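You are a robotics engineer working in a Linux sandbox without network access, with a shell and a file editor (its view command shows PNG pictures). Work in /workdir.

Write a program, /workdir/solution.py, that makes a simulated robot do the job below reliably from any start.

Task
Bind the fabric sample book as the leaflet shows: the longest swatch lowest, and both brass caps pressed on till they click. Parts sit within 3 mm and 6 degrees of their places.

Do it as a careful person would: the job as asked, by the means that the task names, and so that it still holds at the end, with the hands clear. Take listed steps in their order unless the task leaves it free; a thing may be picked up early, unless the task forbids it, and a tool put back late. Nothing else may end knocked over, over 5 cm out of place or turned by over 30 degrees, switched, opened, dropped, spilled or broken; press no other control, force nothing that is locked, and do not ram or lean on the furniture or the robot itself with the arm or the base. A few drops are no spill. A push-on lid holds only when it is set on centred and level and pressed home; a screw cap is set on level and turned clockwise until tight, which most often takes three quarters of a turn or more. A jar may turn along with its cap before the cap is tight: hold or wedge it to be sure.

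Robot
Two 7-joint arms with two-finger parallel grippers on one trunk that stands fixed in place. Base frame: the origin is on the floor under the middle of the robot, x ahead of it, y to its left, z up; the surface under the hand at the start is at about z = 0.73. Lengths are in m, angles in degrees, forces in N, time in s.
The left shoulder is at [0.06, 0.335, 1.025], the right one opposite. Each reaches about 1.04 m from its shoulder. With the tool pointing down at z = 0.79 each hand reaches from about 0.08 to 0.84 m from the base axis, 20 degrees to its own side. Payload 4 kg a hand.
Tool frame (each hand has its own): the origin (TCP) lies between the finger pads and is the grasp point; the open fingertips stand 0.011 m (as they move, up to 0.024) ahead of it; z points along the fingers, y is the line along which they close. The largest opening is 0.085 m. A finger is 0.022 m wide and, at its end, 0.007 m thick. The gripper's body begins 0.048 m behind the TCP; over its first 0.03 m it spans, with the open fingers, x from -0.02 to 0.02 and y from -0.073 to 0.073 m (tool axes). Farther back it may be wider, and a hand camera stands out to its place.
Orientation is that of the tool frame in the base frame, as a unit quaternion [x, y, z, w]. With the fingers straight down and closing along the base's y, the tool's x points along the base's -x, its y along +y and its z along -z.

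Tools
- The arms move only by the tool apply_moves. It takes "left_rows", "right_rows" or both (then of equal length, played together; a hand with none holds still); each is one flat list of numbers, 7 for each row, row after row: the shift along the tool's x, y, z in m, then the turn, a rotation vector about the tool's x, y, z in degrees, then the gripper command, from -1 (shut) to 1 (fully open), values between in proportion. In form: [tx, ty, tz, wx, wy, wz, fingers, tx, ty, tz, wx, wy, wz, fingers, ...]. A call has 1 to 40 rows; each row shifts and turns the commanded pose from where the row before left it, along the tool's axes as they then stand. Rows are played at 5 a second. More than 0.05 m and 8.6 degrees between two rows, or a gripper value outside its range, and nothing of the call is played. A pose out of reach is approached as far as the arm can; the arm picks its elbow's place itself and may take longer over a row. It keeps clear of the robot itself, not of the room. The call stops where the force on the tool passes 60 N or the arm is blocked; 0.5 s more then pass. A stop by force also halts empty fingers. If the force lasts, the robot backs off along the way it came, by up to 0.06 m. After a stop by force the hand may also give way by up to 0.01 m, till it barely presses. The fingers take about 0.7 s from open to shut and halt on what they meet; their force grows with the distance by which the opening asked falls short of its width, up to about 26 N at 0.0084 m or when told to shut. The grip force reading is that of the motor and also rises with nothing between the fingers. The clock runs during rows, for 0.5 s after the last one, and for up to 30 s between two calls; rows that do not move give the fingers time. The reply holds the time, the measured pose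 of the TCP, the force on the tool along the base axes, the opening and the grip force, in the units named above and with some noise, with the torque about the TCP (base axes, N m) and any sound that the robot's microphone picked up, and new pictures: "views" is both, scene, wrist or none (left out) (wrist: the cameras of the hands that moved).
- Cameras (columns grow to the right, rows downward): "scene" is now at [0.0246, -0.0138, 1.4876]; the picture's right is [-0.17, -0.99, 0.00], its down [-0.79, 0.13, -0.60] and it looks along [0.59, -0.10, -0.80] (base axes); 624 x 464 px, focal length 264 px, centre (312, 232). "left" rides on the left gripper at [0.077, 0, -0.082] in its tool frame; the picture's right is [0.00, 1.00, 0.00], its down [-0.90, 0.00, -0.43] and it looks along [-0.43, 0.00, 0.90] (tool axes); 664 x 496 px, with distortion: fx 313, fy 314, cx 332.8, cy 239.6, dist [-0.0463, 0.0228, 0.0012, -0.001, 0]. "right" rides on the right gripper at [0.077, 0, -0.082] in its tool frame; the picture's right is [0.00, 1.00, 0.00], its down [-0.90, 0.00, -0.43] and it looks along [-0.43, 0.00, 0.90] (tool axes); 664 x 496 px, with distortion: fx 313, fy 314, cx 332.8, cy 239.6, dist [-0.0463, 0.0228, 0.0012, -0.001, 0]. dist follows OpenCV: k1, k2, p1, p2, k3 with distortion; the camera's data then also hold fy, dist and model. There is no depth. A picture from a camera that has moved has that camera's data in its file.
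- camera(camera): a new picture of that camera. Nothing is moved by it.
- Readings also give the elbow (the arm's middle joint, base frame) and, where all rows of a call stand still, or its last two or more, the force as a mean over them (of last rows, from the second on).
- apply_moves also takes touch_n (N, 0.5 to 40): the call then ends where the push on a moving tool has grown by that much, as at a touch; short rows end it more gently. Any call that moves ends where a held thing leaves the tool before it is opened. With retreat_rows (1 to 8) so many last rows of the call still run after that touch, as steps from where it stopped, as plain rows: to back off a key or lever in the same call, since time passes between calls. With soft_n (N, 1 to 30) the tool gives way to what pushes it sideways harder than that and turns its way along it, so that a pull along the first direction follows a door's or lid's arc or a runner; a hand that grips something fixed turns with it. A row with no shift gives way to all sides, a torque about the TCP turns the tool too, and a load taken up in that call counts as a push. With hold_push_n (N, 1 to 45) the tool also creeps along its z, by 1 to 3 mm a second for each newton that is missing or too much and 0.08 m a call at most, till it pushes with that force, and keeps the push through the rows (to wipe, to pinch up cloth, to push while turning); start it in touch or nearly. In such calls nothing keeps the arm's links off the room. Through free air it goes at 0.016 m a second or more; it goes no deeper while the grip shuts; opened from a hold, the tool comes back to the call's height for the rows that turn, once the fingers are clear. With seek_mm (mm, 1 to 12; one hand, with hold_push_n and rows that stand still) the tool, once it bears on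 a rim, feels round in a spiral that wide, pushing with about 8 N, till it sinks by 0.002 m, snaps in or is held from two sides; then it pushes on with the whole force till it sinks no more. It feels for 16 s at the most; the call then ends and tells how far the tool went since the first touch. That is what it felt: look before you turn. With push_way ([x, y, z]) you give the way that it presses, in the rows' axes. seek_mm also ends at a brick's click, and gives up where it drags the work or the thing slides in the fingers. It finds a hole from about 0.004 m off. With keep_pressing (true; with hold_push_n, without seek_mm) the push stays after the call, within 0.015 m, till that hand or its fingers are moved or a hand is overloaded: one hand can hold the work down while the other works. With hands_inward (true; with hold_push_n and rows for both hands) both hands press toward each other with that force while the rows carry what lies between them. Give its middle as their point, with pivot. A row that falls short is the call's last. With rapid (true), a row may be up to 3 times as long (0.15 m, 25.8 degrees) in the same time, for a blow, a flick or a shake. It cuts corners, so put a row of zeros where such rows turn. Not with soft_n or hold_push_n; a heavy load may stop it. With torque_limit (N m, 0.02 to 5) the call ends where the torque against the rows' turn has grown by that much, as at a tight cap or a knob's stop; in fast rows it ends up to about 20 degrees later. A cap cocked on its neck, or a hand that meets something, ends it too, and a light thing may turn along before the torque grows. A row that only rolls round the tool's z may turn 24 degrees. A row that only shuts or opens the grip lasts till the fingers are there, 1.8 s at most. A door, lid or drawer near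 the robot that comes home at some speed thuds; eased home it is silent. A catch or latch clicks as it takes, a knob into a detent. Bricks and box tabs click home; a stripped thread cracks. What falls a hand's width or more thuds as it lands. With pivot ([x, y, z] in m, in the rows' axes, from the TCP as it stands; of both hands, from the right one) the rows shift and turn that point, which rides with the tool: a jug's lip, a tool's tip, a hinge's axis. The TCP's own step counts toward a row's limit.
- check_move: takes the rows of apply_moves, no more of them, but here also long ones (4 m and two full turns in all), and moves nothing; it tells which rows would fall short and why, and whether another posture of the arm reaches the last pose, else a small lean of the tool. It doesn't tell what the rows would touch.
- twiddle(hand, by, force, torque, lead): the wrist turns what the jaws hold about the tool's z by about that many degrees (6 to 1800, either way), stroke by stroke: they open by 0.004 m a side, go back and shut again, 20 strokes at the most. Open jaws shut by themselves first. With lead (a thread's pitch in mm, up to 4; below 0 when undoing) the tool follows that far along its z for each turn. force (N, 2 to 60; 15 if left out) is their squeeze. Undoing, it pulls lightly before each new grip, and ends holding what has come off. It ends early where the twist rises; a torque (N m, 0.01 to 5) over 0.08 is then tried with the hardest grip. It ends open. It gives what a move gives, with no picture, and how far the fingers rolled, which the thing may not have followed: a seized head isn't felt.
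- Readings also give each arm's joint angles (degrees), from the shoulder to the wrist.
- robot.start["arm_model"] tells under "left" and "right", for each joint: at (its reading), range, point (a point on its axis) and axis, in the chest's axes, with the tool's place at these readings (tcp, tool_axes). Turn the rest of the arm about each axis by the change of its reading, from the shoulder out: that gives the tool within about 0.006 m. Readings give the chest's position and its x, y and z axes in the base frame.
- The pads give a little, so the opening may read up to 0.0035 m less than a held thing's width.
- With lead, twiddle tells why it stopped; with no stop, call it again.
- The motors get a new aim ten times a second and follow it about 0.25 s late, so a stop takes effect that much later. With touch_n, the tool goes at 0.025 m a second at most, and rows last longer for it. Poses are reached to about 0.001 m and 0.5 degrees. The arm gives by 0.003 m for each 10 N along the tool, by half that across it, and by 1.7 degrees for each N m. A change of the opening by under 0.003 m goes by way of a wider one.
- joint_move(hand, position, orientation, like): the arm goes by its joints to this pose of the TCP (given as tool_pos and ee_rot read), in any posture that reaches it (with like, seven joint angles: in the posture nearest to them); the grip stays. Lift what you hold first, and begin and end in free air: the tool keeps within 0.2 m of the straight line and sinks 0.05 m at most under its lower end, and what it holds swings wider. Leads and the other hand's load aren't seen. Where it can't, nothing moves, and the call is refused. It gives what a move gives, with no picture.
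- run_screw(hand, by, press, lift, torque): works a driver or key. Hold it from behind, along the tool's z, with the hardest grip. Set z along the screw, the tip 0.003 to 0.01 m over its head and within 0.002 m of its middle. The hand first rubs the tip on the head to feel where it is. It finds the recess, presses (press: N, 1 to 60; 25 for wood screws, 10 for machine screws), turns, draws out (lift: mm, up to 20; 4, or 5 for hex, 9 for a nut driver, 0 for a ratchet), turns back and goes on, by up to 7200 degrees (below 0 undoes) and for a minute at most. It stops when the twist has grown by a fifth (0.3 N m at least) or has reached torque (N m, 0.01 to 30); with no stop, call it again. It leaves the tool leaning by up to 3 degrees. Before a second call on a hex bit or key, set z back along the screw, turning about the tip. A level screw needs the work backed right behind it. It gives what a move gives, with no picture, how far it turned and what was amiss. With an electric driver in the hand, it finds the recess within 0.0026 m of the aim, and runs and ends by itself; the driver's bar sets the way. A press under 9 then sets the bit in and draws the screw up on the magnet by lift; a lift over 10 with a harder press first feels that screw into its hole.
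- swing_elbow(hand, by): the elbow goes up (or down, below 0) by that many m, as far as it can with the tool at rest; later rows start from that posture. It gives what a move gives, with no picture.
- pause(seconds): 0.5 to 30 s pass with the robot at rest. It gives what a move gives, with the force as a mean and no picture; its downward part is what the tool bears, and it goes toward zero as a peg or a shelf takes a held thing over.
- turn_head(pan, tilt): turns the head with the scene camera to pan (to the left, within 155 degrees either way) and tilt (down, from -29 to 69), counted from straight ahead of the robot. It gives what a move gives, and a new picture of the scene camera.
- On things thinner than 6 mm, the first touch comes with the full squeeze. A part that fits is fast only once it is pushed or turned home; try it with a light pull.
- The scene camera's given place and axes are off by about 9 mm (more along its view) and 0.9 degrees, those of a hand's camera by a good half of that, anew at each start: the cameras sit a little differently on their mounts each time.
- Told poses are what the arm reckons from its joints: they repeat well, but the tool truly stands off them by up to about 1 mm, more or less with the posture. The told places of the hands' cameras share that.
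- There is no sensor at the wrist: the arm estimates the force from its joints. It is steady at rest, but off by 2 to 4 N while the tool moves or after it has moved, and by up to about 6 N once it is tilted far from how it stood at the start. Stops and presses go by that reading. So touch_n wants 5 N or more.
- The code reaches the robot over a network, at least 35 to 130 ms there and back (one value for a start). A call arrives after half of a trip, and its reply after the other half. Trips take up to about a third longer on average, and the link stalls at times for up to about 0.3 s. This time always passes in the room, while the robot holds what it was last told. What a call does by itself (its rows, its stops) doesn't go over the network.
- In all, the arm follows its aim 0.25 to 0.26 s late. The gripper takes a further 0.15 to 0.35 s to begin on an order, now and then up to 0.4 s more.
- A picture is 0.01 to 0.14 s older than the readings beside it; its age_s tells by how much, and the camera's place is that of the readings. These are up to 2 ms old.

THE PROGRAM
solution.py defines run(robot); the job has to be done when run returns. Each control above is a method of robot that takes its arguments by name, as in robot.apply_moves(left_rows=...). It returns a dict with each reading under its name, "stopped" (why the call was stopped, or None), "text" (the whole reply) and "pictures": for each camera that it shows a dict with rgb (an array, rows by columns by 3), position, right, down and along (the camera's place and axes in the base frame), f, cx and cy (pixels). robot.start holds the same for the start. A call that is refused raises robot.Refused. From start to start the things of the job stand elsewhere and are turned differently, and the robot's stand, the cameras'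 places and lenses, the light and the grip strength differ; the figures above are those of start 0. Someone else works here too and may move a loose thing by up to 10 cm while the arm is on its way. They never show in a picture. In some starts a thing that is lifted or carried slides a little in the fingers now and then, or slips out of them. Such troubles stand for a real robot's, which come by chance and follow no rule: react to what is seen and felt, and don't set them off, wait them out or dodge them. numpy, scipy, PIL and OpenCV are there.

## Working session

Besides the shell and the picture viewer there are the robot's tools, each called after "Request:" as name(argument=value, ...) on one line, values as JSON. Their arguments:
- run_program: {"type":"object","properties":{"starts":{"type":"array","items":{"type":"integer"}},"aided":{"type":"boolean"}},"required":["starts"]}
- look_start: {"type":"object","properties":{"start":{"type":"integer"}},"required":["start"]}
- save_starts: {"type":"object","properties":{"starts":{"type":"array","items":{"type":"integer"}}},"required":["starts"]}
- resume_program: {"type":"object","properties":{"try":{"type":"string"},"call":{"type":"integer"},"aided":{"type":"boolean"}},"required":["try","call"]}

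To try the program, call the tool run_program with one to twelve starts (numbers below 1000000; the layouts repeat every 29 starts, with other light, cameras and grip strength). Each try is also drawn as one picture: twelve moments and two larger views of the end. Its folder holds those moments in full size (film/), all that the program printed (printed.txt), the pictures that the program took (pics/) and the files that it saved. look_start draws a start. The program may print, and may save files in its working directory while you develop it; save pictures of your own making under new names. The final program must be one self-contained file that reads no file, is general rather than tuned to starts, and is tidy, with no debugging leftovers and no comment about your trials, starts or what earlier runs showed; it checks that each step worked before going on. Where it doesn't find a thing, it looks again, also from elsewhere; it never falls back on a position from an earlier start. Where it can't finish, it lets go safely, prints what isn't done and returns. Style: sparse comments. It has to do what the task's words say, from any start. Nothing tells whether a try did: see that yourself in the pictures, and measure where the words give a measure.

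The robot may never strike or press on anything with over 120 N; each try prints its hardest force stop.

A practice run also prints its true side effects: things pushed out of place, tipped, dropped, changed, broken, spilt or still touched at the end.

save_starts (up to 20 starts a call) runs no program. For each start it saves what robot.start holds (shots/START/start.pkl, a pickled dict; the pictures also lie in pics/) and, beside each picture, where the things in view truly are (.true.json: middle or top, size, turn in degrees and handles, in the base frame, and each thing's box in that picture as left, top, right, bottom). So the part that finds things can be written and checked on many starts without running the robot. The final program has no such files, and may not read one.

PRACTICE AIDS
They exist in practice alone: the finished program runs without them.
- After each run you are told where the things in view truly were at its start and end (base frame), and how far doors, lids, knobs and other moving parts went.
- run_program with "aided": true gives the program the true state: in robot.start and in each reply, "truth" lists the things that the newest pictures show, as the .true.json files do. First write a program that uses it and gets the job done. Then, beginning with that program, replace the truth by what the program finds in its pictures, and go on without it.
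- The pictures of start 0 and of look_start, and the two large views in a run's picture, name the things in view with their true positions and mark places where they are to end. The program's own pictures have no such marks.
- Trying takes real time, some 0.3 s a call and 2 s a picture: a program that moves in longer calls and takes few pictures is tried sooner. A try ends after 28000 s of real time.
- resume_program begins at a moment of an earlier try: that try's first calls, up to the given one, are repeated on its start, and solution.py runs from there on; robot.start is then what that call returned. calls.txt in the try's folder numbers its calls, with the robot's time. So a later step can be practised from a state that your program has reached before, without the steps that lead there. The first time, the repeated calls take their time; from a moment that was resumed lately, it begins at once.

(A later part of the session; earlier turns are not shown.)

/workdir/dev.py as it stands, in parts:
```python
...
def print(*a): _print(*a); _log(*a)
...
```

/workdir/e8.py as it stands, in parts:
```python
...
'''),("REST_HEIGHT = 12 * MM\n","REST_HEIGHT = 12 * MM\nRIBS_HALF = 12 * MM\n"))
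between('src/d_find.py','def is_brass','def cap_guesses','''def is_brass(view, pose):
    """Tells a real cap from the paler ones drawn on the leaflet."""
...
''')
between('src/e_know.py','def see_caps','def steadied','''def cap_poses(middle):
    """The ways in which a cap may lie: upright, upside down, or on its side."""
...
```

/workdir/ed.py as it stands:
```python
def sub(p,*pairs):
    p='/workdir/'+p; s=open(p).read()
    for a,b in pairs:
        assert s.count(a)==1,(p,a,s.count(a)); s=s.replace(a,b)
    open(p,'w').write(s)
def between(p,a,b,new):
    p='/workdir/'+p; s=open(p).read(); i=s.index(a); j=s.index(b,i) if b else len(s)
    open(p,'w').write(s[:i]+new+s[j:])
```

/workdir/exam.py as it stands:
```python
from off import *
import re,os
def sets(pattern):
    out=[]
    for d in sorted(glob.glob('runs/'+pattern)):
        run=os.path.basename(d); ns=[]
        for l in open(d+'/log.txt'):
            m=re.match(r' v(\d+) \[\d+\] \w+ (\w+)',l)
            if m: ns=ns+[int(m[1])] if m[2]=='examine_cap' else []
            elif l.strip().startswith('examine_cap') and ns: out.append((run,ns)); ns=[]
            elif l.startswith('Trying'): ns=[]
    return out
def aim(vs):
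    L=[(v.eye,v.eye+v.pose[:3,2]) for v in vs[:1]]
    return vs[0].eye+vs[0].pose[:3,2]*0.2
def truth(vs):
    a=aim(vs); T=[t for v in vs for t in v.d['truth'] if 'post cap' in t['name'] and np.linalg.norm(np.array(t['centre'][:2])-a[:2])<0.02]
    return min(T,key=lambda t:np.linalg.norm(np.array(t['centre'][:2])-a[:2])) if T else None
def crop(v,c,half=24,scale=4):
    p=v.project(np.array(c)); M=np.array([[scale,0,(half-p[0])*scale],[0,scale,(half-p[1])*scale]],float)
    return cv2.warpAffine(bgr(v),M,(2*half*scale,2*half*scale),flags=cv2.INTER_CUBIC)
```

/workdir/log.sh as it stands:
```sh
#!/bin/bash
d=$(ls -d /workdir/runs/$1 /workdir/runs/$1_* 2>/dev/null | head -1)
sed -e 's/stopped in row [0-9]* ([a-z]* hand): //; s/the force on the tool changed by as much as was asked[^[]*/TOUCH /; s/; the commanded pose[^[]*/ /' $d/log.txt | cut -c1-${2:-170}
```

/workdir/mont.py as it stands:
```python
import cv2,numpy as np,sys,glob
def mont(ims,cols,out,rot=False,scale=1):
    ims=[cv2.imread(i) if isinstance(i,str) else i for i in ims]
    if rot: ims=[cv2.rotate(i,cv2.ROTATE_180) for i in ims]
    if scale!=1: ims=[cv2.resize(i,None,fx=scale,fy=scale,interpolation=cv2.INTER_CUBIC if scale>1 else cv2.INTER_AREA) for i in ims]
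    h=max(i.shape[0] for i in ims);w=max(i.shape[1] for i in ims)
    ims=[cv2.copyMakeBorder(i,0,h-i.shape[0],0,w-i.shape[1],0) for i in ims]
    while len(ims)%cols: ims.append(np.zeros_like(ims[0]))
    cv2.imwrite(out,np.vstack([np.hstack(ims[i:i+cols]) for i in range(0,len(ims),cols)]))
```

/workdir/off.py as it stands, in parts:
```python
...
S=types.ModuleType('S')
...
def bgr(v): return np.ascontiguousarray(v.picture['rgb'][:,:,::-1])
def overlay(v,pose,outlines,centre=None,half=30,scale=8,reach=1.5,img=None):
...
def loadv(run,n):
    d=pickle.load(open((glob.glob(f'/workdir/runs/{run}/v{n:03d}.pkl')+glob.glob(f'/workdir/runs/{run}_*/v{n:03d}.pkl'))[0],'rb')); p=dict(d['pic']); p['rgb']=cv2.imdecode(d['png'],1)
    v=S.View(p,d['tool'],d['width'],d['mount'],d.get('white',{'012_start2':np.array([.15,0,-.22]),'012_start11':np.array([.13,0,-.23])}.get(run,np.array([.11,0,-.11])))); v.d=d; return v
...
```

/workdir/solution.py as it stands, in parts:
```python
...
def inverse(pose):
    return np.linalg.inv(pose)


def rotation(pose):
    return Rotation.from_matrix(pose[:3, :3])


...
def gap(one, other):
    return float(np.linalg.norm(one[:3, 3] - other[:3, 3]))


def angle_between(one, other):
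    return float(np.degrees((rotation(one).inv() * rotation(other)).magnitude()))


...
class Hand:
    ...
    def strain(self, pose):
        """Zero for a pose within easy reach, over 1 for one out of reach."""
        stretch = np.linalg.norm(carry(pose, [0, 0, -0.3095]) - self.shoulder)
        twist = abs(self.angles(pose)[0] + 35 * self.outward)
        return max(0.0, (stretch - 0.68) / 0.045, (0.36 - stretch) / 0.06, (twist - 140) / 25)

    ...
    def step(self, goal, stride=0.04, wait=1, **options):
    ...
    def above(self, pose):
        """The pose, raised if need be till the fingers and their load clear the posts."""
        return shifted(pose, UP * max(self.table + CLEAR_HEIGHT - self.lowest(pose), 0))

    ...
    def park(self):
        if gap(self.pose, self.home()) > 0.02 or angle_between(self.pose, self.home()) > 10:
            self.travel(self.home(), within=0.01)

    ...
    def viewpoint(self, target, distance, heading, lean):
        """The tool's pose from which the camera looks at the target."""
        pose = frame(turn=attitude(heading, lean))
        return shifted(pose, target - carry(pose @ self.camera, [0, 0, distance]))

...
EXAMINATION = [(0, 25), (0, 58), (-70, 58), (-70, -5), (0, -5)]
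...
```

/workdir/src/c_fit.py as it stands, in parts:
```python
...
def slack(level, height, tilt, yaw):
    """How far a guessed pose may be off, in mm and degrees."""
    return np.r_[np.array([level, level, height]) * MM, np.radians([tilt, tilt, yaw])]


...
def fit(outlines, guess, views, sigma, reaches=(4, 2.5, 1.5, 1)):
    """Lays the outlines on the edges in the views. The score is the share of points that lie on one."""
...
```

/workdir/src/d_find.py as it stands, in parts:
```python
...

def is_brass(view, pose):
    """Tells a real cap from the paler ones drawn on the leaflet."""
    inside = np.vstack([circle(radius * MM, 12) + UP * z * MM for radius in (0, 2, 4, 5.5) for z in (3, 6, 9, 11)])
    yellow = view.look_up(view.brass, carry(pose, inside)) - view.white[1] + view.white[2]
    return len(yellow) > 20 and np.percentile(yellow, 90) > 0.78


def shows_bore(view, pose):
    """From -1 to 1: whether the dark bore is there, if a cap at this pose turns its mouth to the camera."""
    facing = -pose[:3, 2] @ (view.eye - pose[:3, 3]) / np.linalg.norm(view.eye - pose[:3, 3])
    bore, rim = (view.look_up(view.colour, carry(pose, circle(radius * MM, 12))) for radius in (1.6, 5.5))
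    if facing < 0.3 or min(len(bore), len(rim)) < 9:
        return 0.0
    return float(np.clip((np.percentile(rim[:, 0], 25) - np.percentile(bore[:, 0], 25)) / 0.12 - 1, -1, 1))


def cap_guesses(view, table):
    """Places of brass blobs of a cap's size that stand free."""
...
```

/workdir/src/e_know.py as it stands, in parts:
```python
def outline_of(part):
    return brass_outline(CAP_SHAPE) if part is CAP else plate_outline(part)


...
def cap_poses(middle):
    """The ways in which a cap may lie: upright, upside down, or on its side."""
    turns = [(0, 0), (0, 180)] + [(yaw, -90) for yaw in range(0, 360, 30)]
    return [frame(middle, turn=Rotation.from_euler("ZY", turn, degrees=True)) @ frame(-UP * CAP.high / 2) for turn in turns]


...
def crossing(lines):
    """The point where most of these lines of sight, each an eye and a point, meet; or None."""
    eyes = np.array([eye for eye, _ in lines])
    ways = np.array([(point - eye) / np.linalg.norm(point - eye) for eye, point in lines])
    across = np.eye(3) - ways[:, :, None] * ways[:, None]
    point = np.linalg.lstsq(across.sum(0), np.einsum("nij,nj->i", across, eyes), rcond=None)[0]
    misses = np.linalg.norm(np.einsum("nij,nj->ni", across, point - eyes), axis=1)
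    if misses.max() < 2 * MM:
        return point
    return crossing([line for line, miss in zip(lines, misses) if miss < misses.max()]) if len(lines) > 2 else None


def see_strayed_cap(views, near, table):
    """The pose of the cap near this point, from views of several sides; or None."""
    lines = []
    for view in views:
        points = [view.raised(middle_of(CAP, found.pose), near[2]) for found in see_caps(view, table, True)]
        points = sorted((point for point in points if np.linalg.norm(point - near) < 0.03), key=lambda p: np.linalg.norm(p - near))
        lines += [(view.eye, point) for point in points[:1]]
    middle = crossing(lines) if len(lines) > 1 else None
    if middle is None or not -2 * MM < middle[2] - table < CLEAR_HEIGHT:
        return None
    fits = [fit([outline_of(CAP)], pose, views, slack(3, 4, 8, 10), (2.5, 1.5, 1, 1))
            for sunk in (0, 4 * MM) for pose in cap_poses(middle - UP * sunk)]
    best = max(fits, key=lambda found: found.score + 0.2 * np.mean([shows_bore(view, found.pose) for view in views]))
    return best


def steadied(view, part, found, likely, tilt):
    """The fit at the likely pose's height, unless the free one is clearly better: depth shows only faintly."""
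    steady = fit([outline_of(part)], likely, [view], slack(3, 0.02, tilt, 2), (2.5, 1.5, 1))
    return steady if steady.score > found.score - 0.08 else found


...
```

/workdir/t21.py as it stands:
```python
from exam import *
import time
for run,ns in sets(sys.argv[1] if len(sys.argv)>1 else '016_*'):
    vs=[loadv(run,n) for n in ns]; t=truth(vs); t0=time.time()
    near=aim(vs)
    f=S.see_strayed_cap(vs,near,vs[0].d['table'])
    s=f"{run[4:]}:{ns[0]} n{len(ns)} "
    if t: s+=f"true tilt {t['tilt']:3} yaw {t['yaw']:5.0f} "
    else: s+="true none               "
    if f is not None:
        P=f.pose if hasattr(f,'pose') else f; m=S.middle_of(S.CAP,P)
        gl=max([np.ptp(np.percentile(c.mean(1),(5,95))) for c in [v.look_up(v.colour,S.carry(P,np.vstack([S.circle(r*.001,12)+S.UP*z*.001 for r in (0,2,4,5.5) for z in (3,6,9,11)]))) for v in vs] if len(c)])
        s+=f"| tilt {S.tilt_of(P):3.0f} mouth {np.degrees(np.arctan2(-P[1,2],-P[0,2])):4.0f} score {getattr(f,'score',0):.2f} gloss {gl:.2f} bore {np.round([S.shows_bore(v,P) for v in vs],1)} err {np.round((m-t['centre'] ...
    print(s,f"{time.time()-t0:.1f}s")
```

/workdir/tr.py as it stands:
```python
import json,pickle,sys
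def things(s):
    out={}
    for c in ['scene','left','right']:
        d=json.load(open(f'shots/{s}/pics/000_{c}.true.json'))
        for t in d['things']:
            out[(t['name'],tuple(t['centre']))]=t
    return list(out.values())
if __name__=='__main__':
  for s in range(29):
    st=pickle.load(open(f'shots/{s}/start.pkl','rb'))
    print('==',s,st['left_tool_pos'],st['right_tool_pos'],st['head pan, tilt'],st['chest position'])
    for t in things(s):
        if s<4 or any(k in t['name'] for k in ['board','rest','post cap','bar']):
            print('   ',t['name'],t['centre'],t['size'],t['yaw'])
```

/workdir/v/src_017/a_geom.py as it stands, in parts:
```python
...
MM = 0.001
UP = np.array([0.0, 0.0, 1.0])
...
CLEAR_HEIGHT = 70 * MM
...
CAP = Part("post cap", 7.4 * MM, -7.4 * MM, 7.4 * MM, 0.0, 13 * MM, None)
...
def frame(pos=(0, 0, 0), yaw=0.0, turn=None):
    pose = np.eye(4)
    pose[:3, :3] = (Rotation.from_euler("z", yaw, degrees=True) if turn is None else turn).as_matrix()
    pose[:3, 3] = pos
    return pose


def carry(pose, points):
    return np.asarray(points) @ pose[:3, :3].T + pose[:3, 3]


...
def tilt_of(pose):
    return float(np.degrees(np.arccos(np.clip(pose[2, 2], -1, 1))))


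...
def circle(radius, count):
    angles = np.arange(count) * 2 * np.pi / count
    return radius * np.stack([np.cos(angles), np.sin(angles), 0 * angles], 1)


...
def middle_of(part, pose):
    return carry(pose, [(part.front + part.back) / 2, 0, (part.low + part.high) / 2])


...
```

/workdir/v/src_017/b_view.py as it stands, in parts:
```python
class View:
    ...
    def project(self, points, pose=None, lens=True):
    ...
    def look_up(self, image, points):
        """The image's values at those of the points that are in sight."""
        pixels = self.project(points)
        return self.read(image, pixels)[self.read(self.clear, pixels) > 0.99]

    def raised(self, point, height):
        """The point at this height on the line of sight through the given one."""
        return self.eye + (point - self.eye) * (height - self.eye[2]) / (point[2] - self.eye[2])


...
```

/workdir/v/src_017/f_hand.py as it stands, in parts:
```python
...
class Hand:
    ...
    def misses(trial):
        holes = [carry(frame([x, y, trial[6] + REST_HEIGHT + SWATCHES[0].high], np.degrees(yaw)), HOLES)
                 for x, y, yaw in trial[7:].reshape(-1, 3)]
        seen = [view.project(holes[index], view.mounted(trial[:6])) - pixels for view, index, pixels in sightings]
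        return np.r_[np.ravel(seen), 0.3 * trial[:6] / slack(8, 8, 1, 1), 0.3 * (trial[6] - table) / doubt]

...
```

```bash
cd /workdir && cat > t22.py <<'E'
from exam import *
ims=[]
for run,ns in (('016_start4',range(114,119)),('016_start4',range(93,98)),('016_start90',range(63,66))):
    vs=[loadv(run,n) for n in ns]; t=truth(vs); c=np.array(t['centre'])
    P=S.cap_poses(c)[2 if t['tilt']>45 else 0]
    row=[overlay(v,P,[S.outline_of(S.CAP)],c,22,5) for v in vs]; row+=[0*row[0]]*(5-len(row)); ims+=row
    print([np.round(v.d['mount'][:3]*1000,1) for v in vs[:1]],[v.picture.get('age_s') for v in vs])
    if t['tilt']>45:
        for pose in S.cap_poses(c+[0.001,0.003,0]):
            f=S.fit([S.outline_of(S.CAP)],pose,vs,S.slack(3,4,8,10),(2.5,1.5,1,1)); P=f.pose
            print(f"tilt {S.tilt_of(P):3.0f} mouth {np.degrees(np.arctan2(-P[1,2],-P[0,2])):4.0f} {f.score:.2f} {np.round([S.shows_bore(v,P) for v in vs],1)} {np.round((S.middle_of(S.CAP,P)-c)*1000,1)}")
mont(ims,5,'v/a.png')
E
python t22.py; grep -E "adopt|JOINT" runs/016_start4/log.txt | cut -c1-120
```

```text
[array([-1.7, -8.2, -1.5])] [0.029, 0.03, 0.036, 0.04, 0.022]
tilt   2 mouth  -28 0.76 [0. 0. 0. 0. 0.] [2.3 3.6 2.2]
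tilt 176 mouth  -48 0.80 [-1. -1. -1. -1. -1.] [2.2 4.3 0.1]
tilt  89 mouth    2 0.78 [ 0.  0.  0.  0. -1.] [1.9 4.4 0.6]
tilt  93 mouth   25 0.73 [ 0.  0.  0. -1. -1.] [1.6 3.3 0.9]
tilt  89 mouth   63 0.62 [ 0.  0.  0. -1.  0.] [1.4 3.8 1.9]
tilt  90 mouth   92 0.75 [ 0.  0.  0. -1.  0.] [3.2 3.2 0.2]
tilt  88 mouth  119 0.73 [ 0.  0.  0. -1.  0.] [2.3 2.1 0.6]
tilt  85 mouth  158 0.59 [ 0. -1.  0.  0.  0.] [ 2.7  2.9 -0.5]
tilt  87 mouth -171 0.83 [ 0. -1.  0.  0.  0.] [3.  3.3 1.7]
tilt  90 mouth -152 0.71 [ 0. -1. -1.  0.  0.] [3.3 3.8 1. ]
tilt  93 mouth -115 0.69 [ 0.  0. -1.  0.  0.] [2.7 4.1 2.3]
tilt  92 mouth  -94 0.73 [ 0.  0. -1.  0.  0.] [1.5 3.8 0.4]
tilt  91 mouth  -66 0.76 [ 0.  0. -1.  0.  0.] [1.3 3.9 1. ]
tilt  86 mouth  -25 0.68 [ 0.   0.   0.   0.  -0.5] [1.1 4.  1.5]
[array([-1.7, -8.2, -1.5])] [0.052, 0.051, 0.031, 0.019, 0.044]
[array([ 0.6, -1.8,  0.5])] [0.026, 0.03, 0.047]
    adopt left [ 2.5  2.5 -5. ] [ 0.04  0.13 -0.25] table 0.7282 known [('clamp', 1), ('red', 1), ('green', 1), ('blue',
    adopt left [ 2.5  2.6 -5.8] [ 0.06  0.14 -0.26] table 0.7289 known [('clamp', 1), ('red', 1), ('green', 1), ('blue',
    adopt right [-1.8 -8.4 -1.4] [-0.36  0.18 -1.47] table 0.7265 known [('clamp', 1), ('red', 1), ('green', 1), ('blue'
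    adopt right [-1.7 -8.2 -1.5] [-0.32  0.18 -1.4 ] table 0.7272 known [('clamp', 1), ('red', 1), ('green', 1), ('blue'
  JOINT_MOVE right
  JOINT_MOVE right
  JOINT_MOVE right
```

View /workdir/v/a.png

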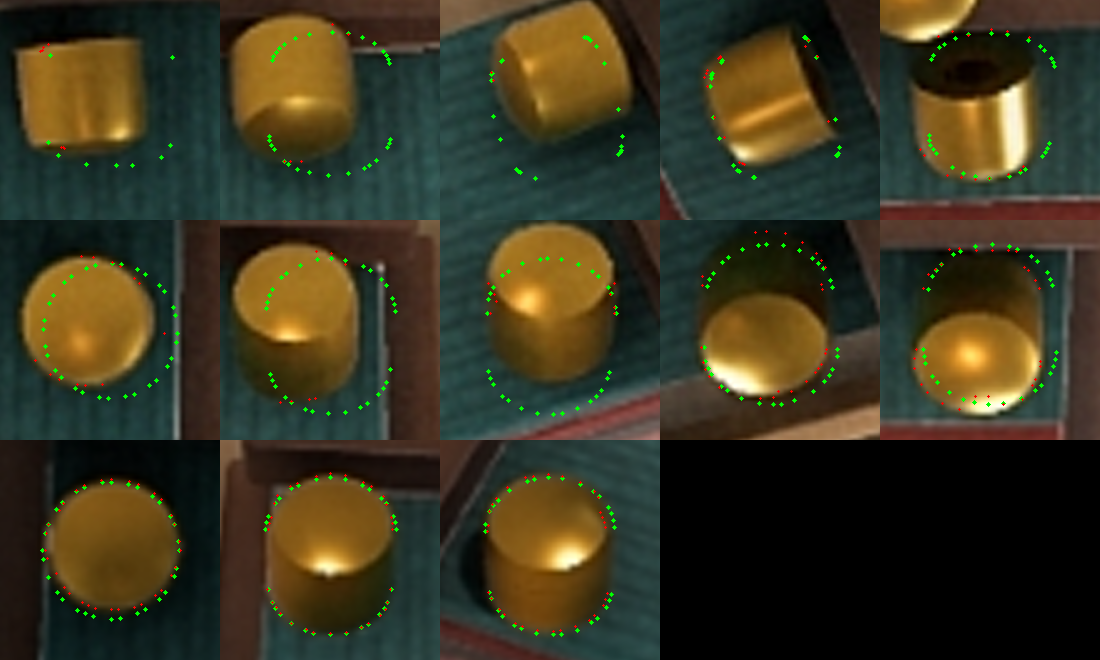

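```bash
cd /workdir && python - <<'E'
from ed import *
between('src/e_know.py','def see_strayed_cap','def steadied','''def see_strayed_cap(views, near, table):
    """The pose of the cap near this point, from views of several sides; or None."""
    def merit(pose):
        fits = [fit([outline_of(CAP)], pose, [view], slack(2, 0.5, 1, 2), (2.5, 1.2, 1)) for view in views]
        return np.mean([found.score + 0.3 * shows_bore(view, found.pose) for view, found in zip(views, fits)])

    lines = []
    for view in views:
        points = [view.raised(point + UP * 8 * MM, near[2]) for point, _ in cap_guesses(view, table) if is_brass(view, frame(point))]
        points = sorted((point for point in points if np.linalg.norm(point - near) < 0.03), key=lambda p: np.linalg.norm(p - near))
        lines += [(view.eye, point) for point in points[:1]]
    middle = crossing(lines) if len(lines) > 1 else None
    if middle is None or not -2 * MM < middle[2] - table < CLEAR_HEIGHT:
        return None
    poses = [fit([outline_of(CAP)], pose, views, slack(3, 4, 8, 10), (3, 2, 1.5, 1.5)).pose
             for sunk in (0, 5 * MM) for pose in cap_poses(middle - UP * sunk)]
    best = max(poses, key=merit)
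    return best if merit(best) > 0.75 and any(is_glossy(view, best) for view in views) else None


''')
sub('src/e_know.py',("    if misses.max() < 2 * MM:\n        return point","    if misses.max() < 3.5 * MM:\n        return point"))
between('src/d_find.py','def is_brass','def shows_bore','''def cap_colours(view, pose):
    inside = np.vstack([circle(radius * MM, 12) + UP * z * MM for radius in (0, 2, 4, 5.5) for z in (3, 6, 9, 11)])
    return view.look_up(view.colour, carry(pose, inside)) - view.white


def is_brass(view, pose):
    """Tells a real cap from the paler ones drawn on the leaflet."""
    colours = cap_colours(view, pose)
    return len(colours) > 20 and np.percentile(colours[:, 1] - colours[:, 2], 90) > 0.78


def is_glossy(view, pose):
    """Tells a cap from a patch of yellow cloth."""
    light = cap_colours(view, pose).mean(1)
    return len(light) > 20 and np.ptp(np.percentile(light, (5, 95))) > 0.42


''')
E
python t21.py | cut -c1-140
```

```text
start30:50 n3 true tilt   0 yaw   110 | tilt   2 mouth  139 score 0.00 gloss 1.37 bore [0. 0. 0.] err [-0.   1.8 -1.9] 0.6s
start30:55 n5 true tilt   0 yaw    97 | tilt   1 mouth -161 score 0.00 gloss 1.93 bore [0. 0. 0. 0. 0.] err [-0.1  0.5 -0.1] 1.0s
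start30:65 n5 true tilt   0 yaw  -135 | tilt   3 mouth  -52 score 0.00 gloss 1.63 bore [0. 0. 0. 0. 0.] err [ 0.4  1.1 -0.2] 0.9s
start30:73 n5 true tilt 180 yaw   -78 | tilt 178 mouth    5 score 0.00 gloss 2.12 bore [1. 1. 1. 1. 1.] err [0.4 0.2 0.2] 0.8s
start30:80 n5 true tilt 180 yaw   -68 | tilt 179 mouth  -85 score 0.00 gloss 2.24 bore [1. 1. 1. 1. 1.] err [0.5 0.2 0.2] 0.8s
start30:90 n5 true tilt   0 yaw  -153 | tilt   1 mouth   56 score 0.00 gloss 2.00 bore [0. 0. 0. 0. 0.] err [ 0.7  0.4 -0.4] 0.9s
start4:56 n4 true tilt   0 yaw  -112 | tilt   7 mouth  150 score 0.00 gloss 0.91 bore [0. 0. 0. 0.] err [ 0.3  0.3 -1.3] 0.7s
start4:62 n4 true tilt   0 yaw    13 | tilt   4 mouth   66 score 0.00 gloss 0.78 bore [0. 0. 0. 0.] err [ 1.6 -0.4 -2.1] 0.7s
start4:68 n5 true tilt   0 yaw    70 | tilt   5 mouth  157 score 0.00 gloss 0.69 bore [0. 0. 0. 0. 0.] err [ 2.1  0.6 -1. ] 0.9s
start4:81 n5 true none                0.9s
start4:87 n4 true tilt   0 yaw   -93 | tilt   4 mouth  177 score 0.00 gloss 0.77 bore [0. 0. 0. 0.] err [2.2 1.4 1.4] 0.7s
start4:93 n5 true tilt   0 yaw   -99 | tilt   3 mouth  106 score 0.00 gloss 1.61 bore [0. 0. 0. 0. 0.] err [0.8 3.4 1.9] 0.9s
start4:100 n5 true tilt   0 yaw  -110 | tilt   5 mouth   48 score 0.00 gloss 1.41 bore [0. 0. 0. 0. 0.] err [1.  4.1 1.3] 0.7s
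start4:114 n5 true tilt  88 yaw    94 | tilt  89 mouth    7 score 0.00 gloss 1.88 bore [ 0.  0.  0.  0. -1.] err [1.7 3.7 1.4] 0.7s
start4:119 n4 true tilt   0 yaw    49 | tilt   2 mouth  177 score 0.00 gloss 0.80 bore [0. 0. 0. 0.] err [2.3 2.1 1.1] 0.5s
start60:53 n5 true tilt   0 yaw   171 | tilt   1 mouth  117 score 0.00 gloss 1.01 bore [0. 0. 0. 0. 0.] err [-2.1  0.4  0.2] 0.7s
start60:60 n5 true tilt  21 yaw   167 | tilt  17 mouth    4 score 0.00 gloss 1.17 bore [0. 0. 0. 0. 0.] err [-1.   0.2 -0.2] 0.8s
start60:67 n4 true tilt   0 yaw   173 | tilt   3 mouth  -16 score 0.00 gloss 0.94 bore [0. 0. 0. 0.] err [-0.9 -0.1 -0.4] 0.7s
start60:75 n4 true tilt   0 yaw     0 | tilt   1 mouth   65 score 0.00 gloss 1.30 bore [0. 0. 0. 0.] err [-1.3  0.3  0.3] 0.7s
start60:82 n5 true none                0.8s
start60:87 n4 true tilt 149 yaw    -1 | tilt 156 mouth   87 score 0.00 gloss 1.47 bore [1. 1. 1. 1.] err [-1.7  1.2 -0.6] 0.6s
start60:91 n4 true tilt 180 yaw    75 | tilt 176 mouth   46 score 0.00 gloss 1.89 bore [1. 1. 1. 1.] err [-1.4  0.8  0.7] 0.7s
start60:95 n4 true tilt  90 yaw    93 | tilt  90 mouth    4 score 0.00 gloss 1.78 bore [0.  0.  0.  0.6] err [-1.2  0.7 -0.4] 0.7s
start60:99 n4 true tilt 180 yaw    79 | tilt 176 mouth   65 score 0.00 gloss 1.97 bore [1. 1. 1. 1.] err [-2.   0.4  0.6] 0.6s
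start60:103 n4 true tilt  88 yaw    93 | tilt  88 mouth    2 score 0.00 gloss 1.75 bore [0. 0. 0. 1.] err [-1.7  0.3  0.3] 0.6s
start60:107 n4 true tilt 180 yaw    80 | tilt 176 mouth   21 score 0.00 gloss 1.81 bore [1. 1. 1. 1.] err [-1.5  0.2  0.8] 0.6s
start60:111 n4 true tilt  90 yaw    91 | tilt  90 mouth    1 score 0.00 gloss 1.79 bore [0. 0. 0. 1.] err [-1.8 -0.3  0.6] 0.5s
start60:116 n4 true tilt   0 yaw   133 | tilt   3 mouth  121 score 0.00 gloss 1.28 bore [0. 0. 0. 0.] err [-1.8  0.3  0.7] 0.5s
start60:123 n5 true tilt   0 yaw   140 | tilt   2 mouth   29 score 0.00 gloss 1.31 bore [0. 0. 0. 0. 0.] err [-1.1  0.  -0.4] 0.7s
start90:57 n4 true tilt   0 yaw  -156 | tilt   2 mouth  -76 score 0.00 gloss 1.54 bore [0. 0. 0. 0.] err [ 1.2  0.3 -0.9] 0.6s
start90:63 n3 true tilt   0 yaw  -160 | tilt   2 mouth  171 score 0.00 gloss 1.59 bore [0. 0. 0.] err [ 0.4 -0.2  0. ] 0.5s
start90:66 n5 true tilt   0 yaw   -38 | tilt   0 mouth   -8 score 0.00 gloss 1.48 bore [0. 0. 0. 0. 0.] err [ 1.2 -0.  -0.1] 0.7s
start90:73 n3 true tilt   0 yaw  -160 | tilt   3 mouth  -31 score 0.00 gloss 1.44 bore [0. 0. 0.] err [ 0.8  0.6 -0.5] 0.5s
start90:80 n2 true none                0.0s
start90:83 n5 true none                0.7s
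start90:89 n5 true none                0.7s
start90:94 n5 true none                0.7s
start90:100 n5 true tilt   0 yaw   -49 | tilt   3 mouth  148 score 0.00 gloss 1.54 bore [0. 0. 0. 0. 0.] err [0.5 0.5 0.2] 0.7s
start90:107 n2 true none                0.0s
start90:110 n5 true tilt   0 yaw   -34 | tilt   1 mouth   52 score 0.00 gloss 1.82 bore [0. 0. 0. 0. 0.] err [ 0.9 -0.1 -0.2] 0.7s
start90:117 n5 true none                0.7s
start90:124 n2 true none                0.0s
start90:126 n5 true none                0.7s
start90:132 n2 true none                0.0s
start90:134 n5 true none                0.6s
start90:139 n5 true tilt   0 yaw   -42 | tilt   3 mouth  -75 score 0.00 gloss 1.83 bore [0. 0. 0. 0. 0.] err [ 0.7  0.5 -0.3] 0.7s
```

```bash
cd /workdir && cat > t23.py <<'E'
from exam import *
ims=[]
for run,n in (('016_start90',80),('016_start90',89),('016_start90',107),('016_start90',134),('016_start60',82),('016_start4',81)):
    v=loadv(run,n); a=aim([v]); im=bgr(v); p=v.project(a); cv2.circle(im,tuple(int(x) for x in p),25,(0,255,0),1); print(run,n,np.round(a,3)); ims.append(im)
mont(ims,3,'v/a.png',scale=0.7)
E
python t23.py; ./log.sh 016_start90 130 | sed -n '/ v76 /,/ v83 /p'
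```

```text
016_start90 80 [0.835 0.008 0.739]
016_start90 89 [0.617 0.072 0.75 ]
016_start90 107 [0.835 0.01  0.736]
016_start90 134 [0.632 0.073 0.75 ]
016_start60 82 [ 0.557 -0.026  0.728]
016_start4 81 [ 0.525 -0.023  0.736]
 v76 [295] left approach t=458.5
    approach post cap left [705.5  68.7 772.5] [0. 0. 0.] ang [ 0. 27. -0.] open 0.030 truth [([0.705, 0.068, 0.78], -70.0, 0)]
    feel short -0.7 off [ 0.2 -0.8]
    feel short 0.5 off [0.5 0.6]
    shut to 0.0000: 0.0148
 v77 [302] left line_up t=465.2
    see_load slid 0.4 tipped 0.4 at [702.7  66.6 799.3] [-2.6 -0.  -0.4] truth [([0.702, 0.066, 0.807], -72.0, 1)]
    find_posts True () [732.4  50.  741. ] [-2.2  0.   0. ]
    feel short -0.7 off [-0.1  0.1]
 v78 [306] left enter t=468.6
    see_load slid 0.5 tipped 0.2 at [732.3  65.  783.3] [-2.1  0.1  0.2] truth [([0.732, 0.065, 0.791], -72.0, 0)]
  [307] left stop= ['heard: snap'] at [0.7273, 0.0648, 0.8109] F=[-3.0, -1.4, 14.9] w=0.0148
 v79 [312] left view_of_book t=476.5
    find_posts True ({0},) [732.2  49.7 741. ] [-2.1  0.   0. ]
 v80 [314] left examine_cap t=478.3
 v81 [316] left examine_cap t=480.3
    examine_cap False truth [([0.732, 0.064, 0.789], -72.0, 0)]
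 v82 [318] left search t=482.4
 v83 [320] left examine_cap t=485.6
```

View /workdir/v/a.png

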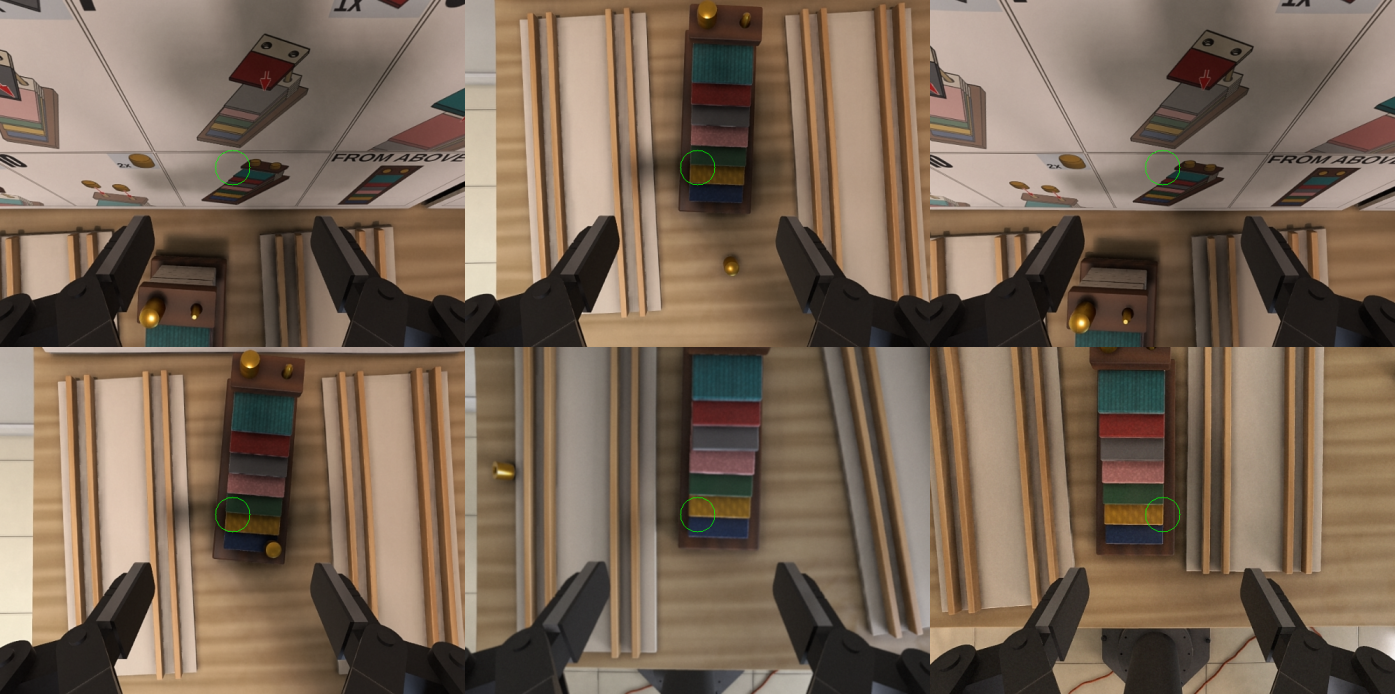

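```bash
cd /workdir && cat src/[a-z]_*.py > solution.py && cat >> solution.py <<'E'

def run(robot):
    h = Hand(robot, "right"); h.park()
    def rows(goal):
        s = inverse(h.pose) @ goal
        return [float(v) for v in np.r_[s[:3, 3], np.degrees(rotation(s).as_rotvec()), 1]]
    for tgt in ([0.62, -0.02, 0.78], [0.45, 0.05, 0.736]):
        for heading, lean in EXAMINATION + [(-30, -5), (40, -5), (40, 58), (0, 25)]:
            goal = h.above(h.viewpoint(np.array(tgt), 0.2, heading * h.outward, lean))
            r = robot.check_move(right_rows=rows(goal))
            print(heading, lean, round(h.strain(goal), 2), {k: v for k, v in r.items() if k != "pictures"})
            h.step(goal)
            o = robot.pause(seconds=0.5)
            print("    reached", round(gap(h.pose, goal) * 1000, 1), round(angle_between(h.pose, goal), 1), o["right_joint angles"])
E
python - <<'E'
import pickle
m=pickle.load(open('/workdir/shots/4/start.pkl','rb'))['arm_model']['right']
print([j['range'] for j in (m['joints'] if 'joints' in m else m)])
E
```

```text
Traceback (most recent call last):
  File "<stdin>", line 3, in <module>
TypeError: string indices must be integers, not 'str'
```

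Request:
run_program(starts=[4], aided=true)

```text
start 4: the program ran to its end; ended at 62 s after 55 calls; force stops 0; side effects: none; picture: runs/018_start4/film.png
truly, at the start (base frame, m): sample book back board middle [0.642, 0.002, 0.76], turned -90.0 degrees; blue twill swatch middle [0.683, -0.075, 0.744], turned -90.0 degrees; yellow tweed swatch middle [0.654, 0.173, 0.744], turned -86.0 degrees; green velvet swatch middle [0.54, -0.15, 0.744], turned -90.0 degrees; pink linen swatch middle [0.503, 0.085, 0.744], turned -86.0 degrees; grey wool swatch middle [0.489, 0.16, 0.744], turned -86.0 degrees; red canvas swatch middle [0.68, -0.151, 0.744], turned -90.0 degrees; teal corduroy swatch middle [0.521, -0.074, 0.744], turned -90.0 degrees; sample book clamp bar middle [0.62, 0.094, 0.746], turned -86.0 degrees; brass post cap middle [0.59, -0.253, 0.736], turned 13.0 degrees; brass post cap middle [0.654, -0.254, 0.736], turned -112.0 degrees; ribbed card rest middle [0.587, 0.13, 0.736], turned -86.0 degrees; ribbed card rest middle [0.621, -0.113, 0.736], turned -90.0 degrees; black screw foot middle [0.665, -0.435, 0.841], turned -90.0 degrees; brass leg ferrule middle [0.665, -0.435, 0.826], turned -90.0 degrees; white leg bead middle [0.665, -0.435, 0.815], turned -90.0 degrees
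truly, at the end (base frame, m): sample book back board middle [0.642, 0.002, 0.76], turned -90.0 degrees; blue twill swatch middle [0.683, -0.075, 0.744], turned -90.0 degrees; yellow tweed swatch middle [0.654, 0.173, 0.744], turned -86.0 degrees; green velvet swatch middle [0.54, -0.15, 0.744], turned -90.0 degrees; pink linen swatch middle [0.503, 0.085, 0.744], turned -86.0 degrees; grey wool swatch middle [0.489, 0.16, 0.744], turned -86.0 degrees; red canvas swatch middle [0.68, -0.151, 0.744], turned -90.0 degrees; teal corduroy swatch middle [0.521, -0.074, 0.744], turned -90.0 degrees; sample book clamp bar middle [0.62, 0.094, 0.746], turned -86.0 degrees; brass post cap middle [0.59, -0.253, 0.736], turned 13.0 degrees; brass post cap middle [0.654, -0.254, 0.736], turned -112.0 degrees; ribbed card rest middle [0.587, 0.13, 0.736], turned -86.0 degrees; ribbed card rest middle [0.621, -0.113, 0.736], turned -90.0 degrees
ot_top_z': [0.73, 0.755]}]}
    reached 91.5 73.6 [74.1, 86.0, 108.1, 77.3, 90.3, -113.2, -175.3]
0 25 0.0 {'stopped': None, 'text': 'every row is in reach', 'every row is in reach': '', 'truth': [{'name': 'sample book back board', 'centre': [0.642, 0.002, 0.76], 'size': [0.07, 0.176, 0.06], 'yaw': -90.0, 'tilt': 0, 'foot_top_z': [0.73, 0.79]}, {'name': 'blue twill swatch', 'centre': [0.683, -0.075, 0.744], 'size': [0.05, 0.16, 0.004], 'yaw': -90.0, 'tilt': 0, 'foot_top_z': [0.742, 0.746]}, {'name': 'yellow tweed swatch', 'centre': [0.654, 0.173, 0.744], 'size': [0.05, 0.143, 0.004], 'yaw': -86.0, 'tilt': 0, 'foot_top_z': [0.742, 0.746]}, {'name': 'green velvet swatch', 'centre': [0.54, -0.15, 0.744], 'size': [0.05, 0.126, 0.004], 'yaw': -90.0, 'tilt': 0, 'foot_top_z': [0.742, 0.746]}, {'name': 'pink linen swatch', 'centre': [0.503, 0.085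, 0.744], 'size': [0.05, 0.109, 0.004], 'yaw': -86.0, 'tilt': 0, 'foot_top_z': [0.742, 0.746]}, {'name': 'grey wool swatch', 'centre': [0.489, 0.16, 0.744], 'size': [0.05, 0.092, 0.004], 'yaw': -86.0, 'tilt': 0, 'foot_top_z': [0.742, 0.746]}, {'name': 'red canvas swatch', 'centre': [0.68, -0.151, 0.744], 'size': [0.05, 0.075, 0.004], 'yaw': -90.0, 'tilt': 0, 'foot_top_z': [0.742, 0.746]}, {'name': 'teal corduroy swatch', 'centre': [0.521, -0.074, 0.744], 'size': [0.05, 0.058, 0.004], 'yaw': -90.0, 'tilt': 0, 'foot_top_z': [0.742, 0.746]}, {'name': 'sample book clamp bar', 'centre': [0.62, 0.094, 0.746], 'size': [0.058, 0.028, 0.008], 'yaw': -86.0, 'tilt': 0, 'foot_top_z': [0.742, 0.75]}, {'name': 'brass post cap', 'centre': [0.59, -0.253, 0.736], 'size': [0.015, 0.015, 0.013], 'yaw': 13.0, 'tilt': 0, 'foot_top_z': [0.73, 0.743]}, {'name': 'brass post cap', 'centre': [0.654, -0.254, 0.736], 'size': [0.015, 0.015, 0.013], 'yaw': -112.0, 'tilt': 0, 'foot_top_z': [0.73, 0.743]}, {'name': 'ribbed card rest', 'centre': [0.587, 0.13, 0.736], 'size': [0.128, 0.3, 0.012], 'yaw': -86.0, 'tilt': 0, 'foot_top_z': [0.73, 0.742]}, {'name': 'ribbed card rest', 'centre': [0.621, -0.113, 0.736], 'size': [0.128, 0.3, 0.012], 'yaw': -90.0, 'tilt': 0, 'foot_top_z': [0.73, 0.742]}, {'name': 'sample book leaflet', 'centre': [0.892, 0.002, 0.863], 'size': [0.42, 0.193, 0.265], 'yaw': -90.0, 'tilt': 0, 'foot_top_z': [0.73, 0.995]}, {'name': 'new beech bobbin', 'centre': [0.725, -0.305, 0.742], 'size': [0.05, 0.048, 0.025], 'yaw': -90.0, 'tilt': 0, 'foot_top_z': [0.73, 0.755]}]}
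    reached 0.6 0.3 [101.1, 93.6, 112.9, 108.0, 90.7, -87.7, -173.4]
```

```bash
cd /workdir && sed -E "s/, 'truth'.*//; s/'stopped': None, //" runs/018_start4/printed.txt | sed -E "s/('text': '[^']*').*/\1/" | cut -c1-420; python - <<'E'
import pickle
m=pickle.load(open('/workdir/shots/4/start.pkl','rb'))['arm_model']['right']
print(m)
E
```

```text
0 25 0.0 {'text': 'every row is in reach'
    reached 1.7 0.3 [40.2, 38.2, 3.9, 91.5, 24.2, 32.5, -56.4]
0 58 0.0 {'text': 'every row is in reach'
    reached 0.5 0.3 [97.2, 70.6, 68.0, 121.7, 23.5, -17.0, -97.4]
-70 58 0.0 {'text': 'every row is in reach'
    reached 0.7 0.4 [36.8, 69.7, 64.2, 108.9, 63.9, -104.1, -40.4]
-70 -5 0.36 {'text': 'every row is in reach'
    reached 0.5 0.5 [50.3, 72.3, 82.6, 41.5, 111.9, -100.5, -117.8]
0 -5 0.45 {'text': 'right hand would fall short: row 1 (row 1: joint 7 at its end (1 is at the shoulder); short by 0.003 m and 10.0 degrees; another posture of the arm reaches the last pose)'
    reached 3.4 10.1 [45.6, 77.7, 99.5, 39.0, 90.7, -110.4, -175.3]
-30 -5 0.57 {'text': 'every row is in reach'
    reached 0.4 0.6 [46.1, 76.7, 96.1, 37.0, 95.0, -108.5, -157.8]
40 -5 0.0 {'text': 'right hand would fall short: row 1 (row 1: joint 7 at its end (1 is at the shoulder); short by 0.014 m and 51.0 degrees; another posture of the arm reaches the last pose)'
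    reached 14.1 50.3 [45.8, 76.4, 95.2, 38.8, 95.0, -108.6, -175.2]
40 58 0.0 {'text': 'right hand would fall short: row 1 (row 1: joint 7 at its end (1 is at the shoulder); short by 0.078 m and 64.0 degrees; another posture of the arm reaches the last pose)'
    reached 67.2 56.0 [67.3, 80.3, 103.1, 74.2, 95.0, -90.9, -175.3]
0 25 0.0 {'text': 'every row is in reach'
    reached 1.1 0.4 [77.0, 82.3, 106.2, 93.1, 91.1, -82.1, -162.3]
0 25 0.0 {'text': 'every row is in reach'
    reached 1.2 0.3 [101.9, 89.3, 108.5, 107.7, 93.6, -82.9, -173.3]
0 58 0.0 {'text': 'right hand would fall short: row 1 (row 1: joint 7 at its end (1 is at the shoulder); short by 0.037 m and 26.0 degrees; another posture of the arm reaches the last pose)'
    reached 37.0 25.5 [108.1, 94.3, 109.8, 112.6, 91.6, -77.5, -175.8]
-70 58 1.26 {'text': "right hand would fall short: row 1 (row 1: the arm would meet the robot's body; short by 0.076 m and 74.0 degrees; another posture of the arm reaches the last pose)", 'right hand would fall short': "row 1 (row 1: the arm would meet the robot's body; short by 0.076 m and 74.0 degrees; another posture of the arm reaches the last pose)"
    reached 76.8 73.6 [108.1, 94.2, 109.7, 112.8, 91.3, -77.4, -175.0]
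-70 -5 0.0 {'text': 'every row is in reach'
    reached 0.8 1.4 [78.9, 78.3, 95.6, 75.5, 103.8, -99.8, -112.6]
0 -5 0.0 {'text': 'every row is in reach'
    reached 1.1 1.4 [74.7, 79.6, 97.7, 76.5, 98.8, -104.5, -175.2]
-30 -5 0.0 {'text': 'every row is in reach'
    reached 0.8 0.5 [75.1, 76.8, 92.6, 72.9, 104.4, -101.0, -150.7]
40 -5 0.0 {'text': 'right hand would fall short: row 1 (row 1: joint 7 at its end (1 is at the shoulder); short by 0.011 m and 41.0 degrees; another posture of the arm reaches the last pose)'
    reached 11.0 40.7 [73.7, 85.1, 106.7, 76.5, 91.3, -112.5, -175.4]
40 58 0.0 {'text': 'right hand would fall short: row 1 (row 1: joint 7 at its end (1 is at the shoulder); short by 0.093 m and 74.0 degrees; another posture of the arm reaches the last pose)'
    reached 91.5 73.6 [74.1, 86.0, 108.1, 77.3, 90.3, -113.2, -175.3]
0 25 0.0 {'text': 'every row is in reach'
    reached 0.6 0.3 [101.1, 93.6, 112.9, 108.0, 90.7, -87.7, -173.4]
{'at': [-15.98, 16.31, -49.34, 88.18, 12.14, 81.2, 145.81], 'range': [[-175.0, 175.0], [-126.0, 126.0], [-175.0, 175.0], [2.0, 145.0], [-175.0, 175.0], [-117.0, 117.0], [-175.0, 175.0]], 'point': [[0.06, -0.33, -0.1284], [0.0585, -0.3352, 0.0], [0.1136, -0.3576, 0.2019], [0.167, -0.3686, 0.4052], [0.3342, -0.2477, 0.3748], [0.4208, -0.1889, 0.3586], [0.4203, -0.1879, 0.1912]], 'axis': [[0.0, 0.0, 1.0], [0.2754, 0.9613, 0.0], [-0.27, 0.0773, -0.9598], [-0.5206, 0.8268, 0.213], [-0.8182, -0.5544, 0.1524], [-0.5602, 0.8283, 0.0053], [0.0026, -0.0047, 1.0]], 'slides': [False, False, False, False, False, False, False], 'tcp': [0.4199, -0.1873, 0.0491], 'tool_axes': [[-1.0, 0.0021, 0.0026], [0.0021, 1.0, 0.0047], [-0.0026, 0.0047, -1.0]]}
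```

```bash
cd /workdir && ./log.sh 016_start30 150 | grep -nE "snap|pop|push|Trying|missed|approach post" | cut -c1-170 | head -40; python - <<'E'
import pickle,glob,numpy as np
J=[]
for f in sorted(glob.glob('/workdir/shots/*/start.pkl')):
    s=pickle.load(open(f,'rb')); J.append(s['left_joint angles']+s['right_joint angles'])
J=np.array(J); print(len(J)); print(J.min(0)); print(J.max(0))
E
```

```text
31:Trying again to put the blue swatch on the posts: the blue swatch slipped out of the fingers.
175:    approach post cap right [757.9  -8.9 729.1] [0. 0. 0.] ang [ 0. 20.  0.] open 0.030 truth [([0.759, -0.01, 0.736], 200.0, 0)]
179:Trying again to press a cap on till it clicks: PRACTICE drop of the post cap in row 3 of 4.
196:    approach post cap right [660.8 -48.7 772.6] [-0.  0.  0.] ang [-0. 20.  0.] open 0.030 truth [([0.661, -0.049, 0.78], 187.0, 0)]
203:Trying again to press a cap on till it clicks: PRACTICE drop of the post cap in row 1 of 3.
208:  [255] right stop= ['heard: snap'] at [0.6989, -0.0514, 0.8211] F=[0.6, 1.7, 4.6] w=0.0
211:    push 1.7
232:    approach post cap right [480.7 -85.7 729.1] [0. 0. 0.] ang [ 0. 20.  0.] open 0.030 truth [([0.481, -0.086, 0.736], -45.0, 0)]
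239:Trying again to press a cap on till it clicks: PRACTICE drop of the post cap in row 0 of 3.
250:    approach post cap right [650.5 -74.  779. ] [0.  0.1 0.1] ang [-0. 20.  0.] open 0.030 truth [([0.649, -0.074, 0.78], 12.0, 180), ([0.69, -0.051, 
253:Trying again to press a cap on till it clicks: PRACTICE drop of the post cap in row 0 of 2.
264:    approach post cap right [656.5 -78.9 779.3] [0.  0.2 0.2] ang [-0. 20.  0.] open 0.030 truth [([0.655, -0.079, 0.78], 22.0, 180), ([0.69, -0.051, 
284:Trying again to press a cap on till it clicks: the cap is not on its post.
295:    approach post cap right [667.7 -71.7 776.8] [-0.   0.3 -0.1] ang [ 0. 20. -0.] open 0.030 truth [([0.666, -0.072, 0.78], -63.0, 0), ([0.694, -0.05
305:  [372] right stop= ['heard: snap'] at [0.6908, -0.0814, 0.816] F=[-0.6, -2.9, 15.1] w=0.0139
29
[ -45.5   20.3  -93.1   74.4  -29.    72.2 -150.8  -45.2   16.3  -85.4
   70.3    7.9   72.   135.5]
[ 39.4  43.5  66.4  91.3  40.1  94.2 159.3  17.6  38.6 -21.4  89.8  37.5
  88.9 151.3]
```

```bash
cd /workdir && python - <<'E'
import pickle,glob,numpy as np
from off import *
for n in range(29):
    s=pickle.load(open(f'/workdir/shots/{n}/start.pkl','rb'))
    if s['left_joint angles'][6]<130 or n<2: print(n,s['left_joint angles'],s['left_tool_pos'],s['left_ee_rot'])
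E
grep -l JOINT_MOVE runs/01[0-5]*/log.txt
```

```text
0 [-2.3, 33.0, -40.9, 76.8, 21.4, 77.9, 141.5] [0.5227, 0.1499, 1.0064] [0.0, 1.0, 0.0, 0.0]
1 [-24.6, 38.5, -58.2, 83.8, 33.0, 76.0, 144.1] [0.5351, 0.2609, 0.9755] [0.0, 1.0, 0.0, 0.0]
25 [39.4, 31.4, 66.4, 88.2, -29.0, 79.5, -150.8] [0.5113, 0.3402, 1.0112] [0.0, 1.0, 0.0, 0.0]
runs/013_start19/log.txt
runs/014_start25/log.txt
```

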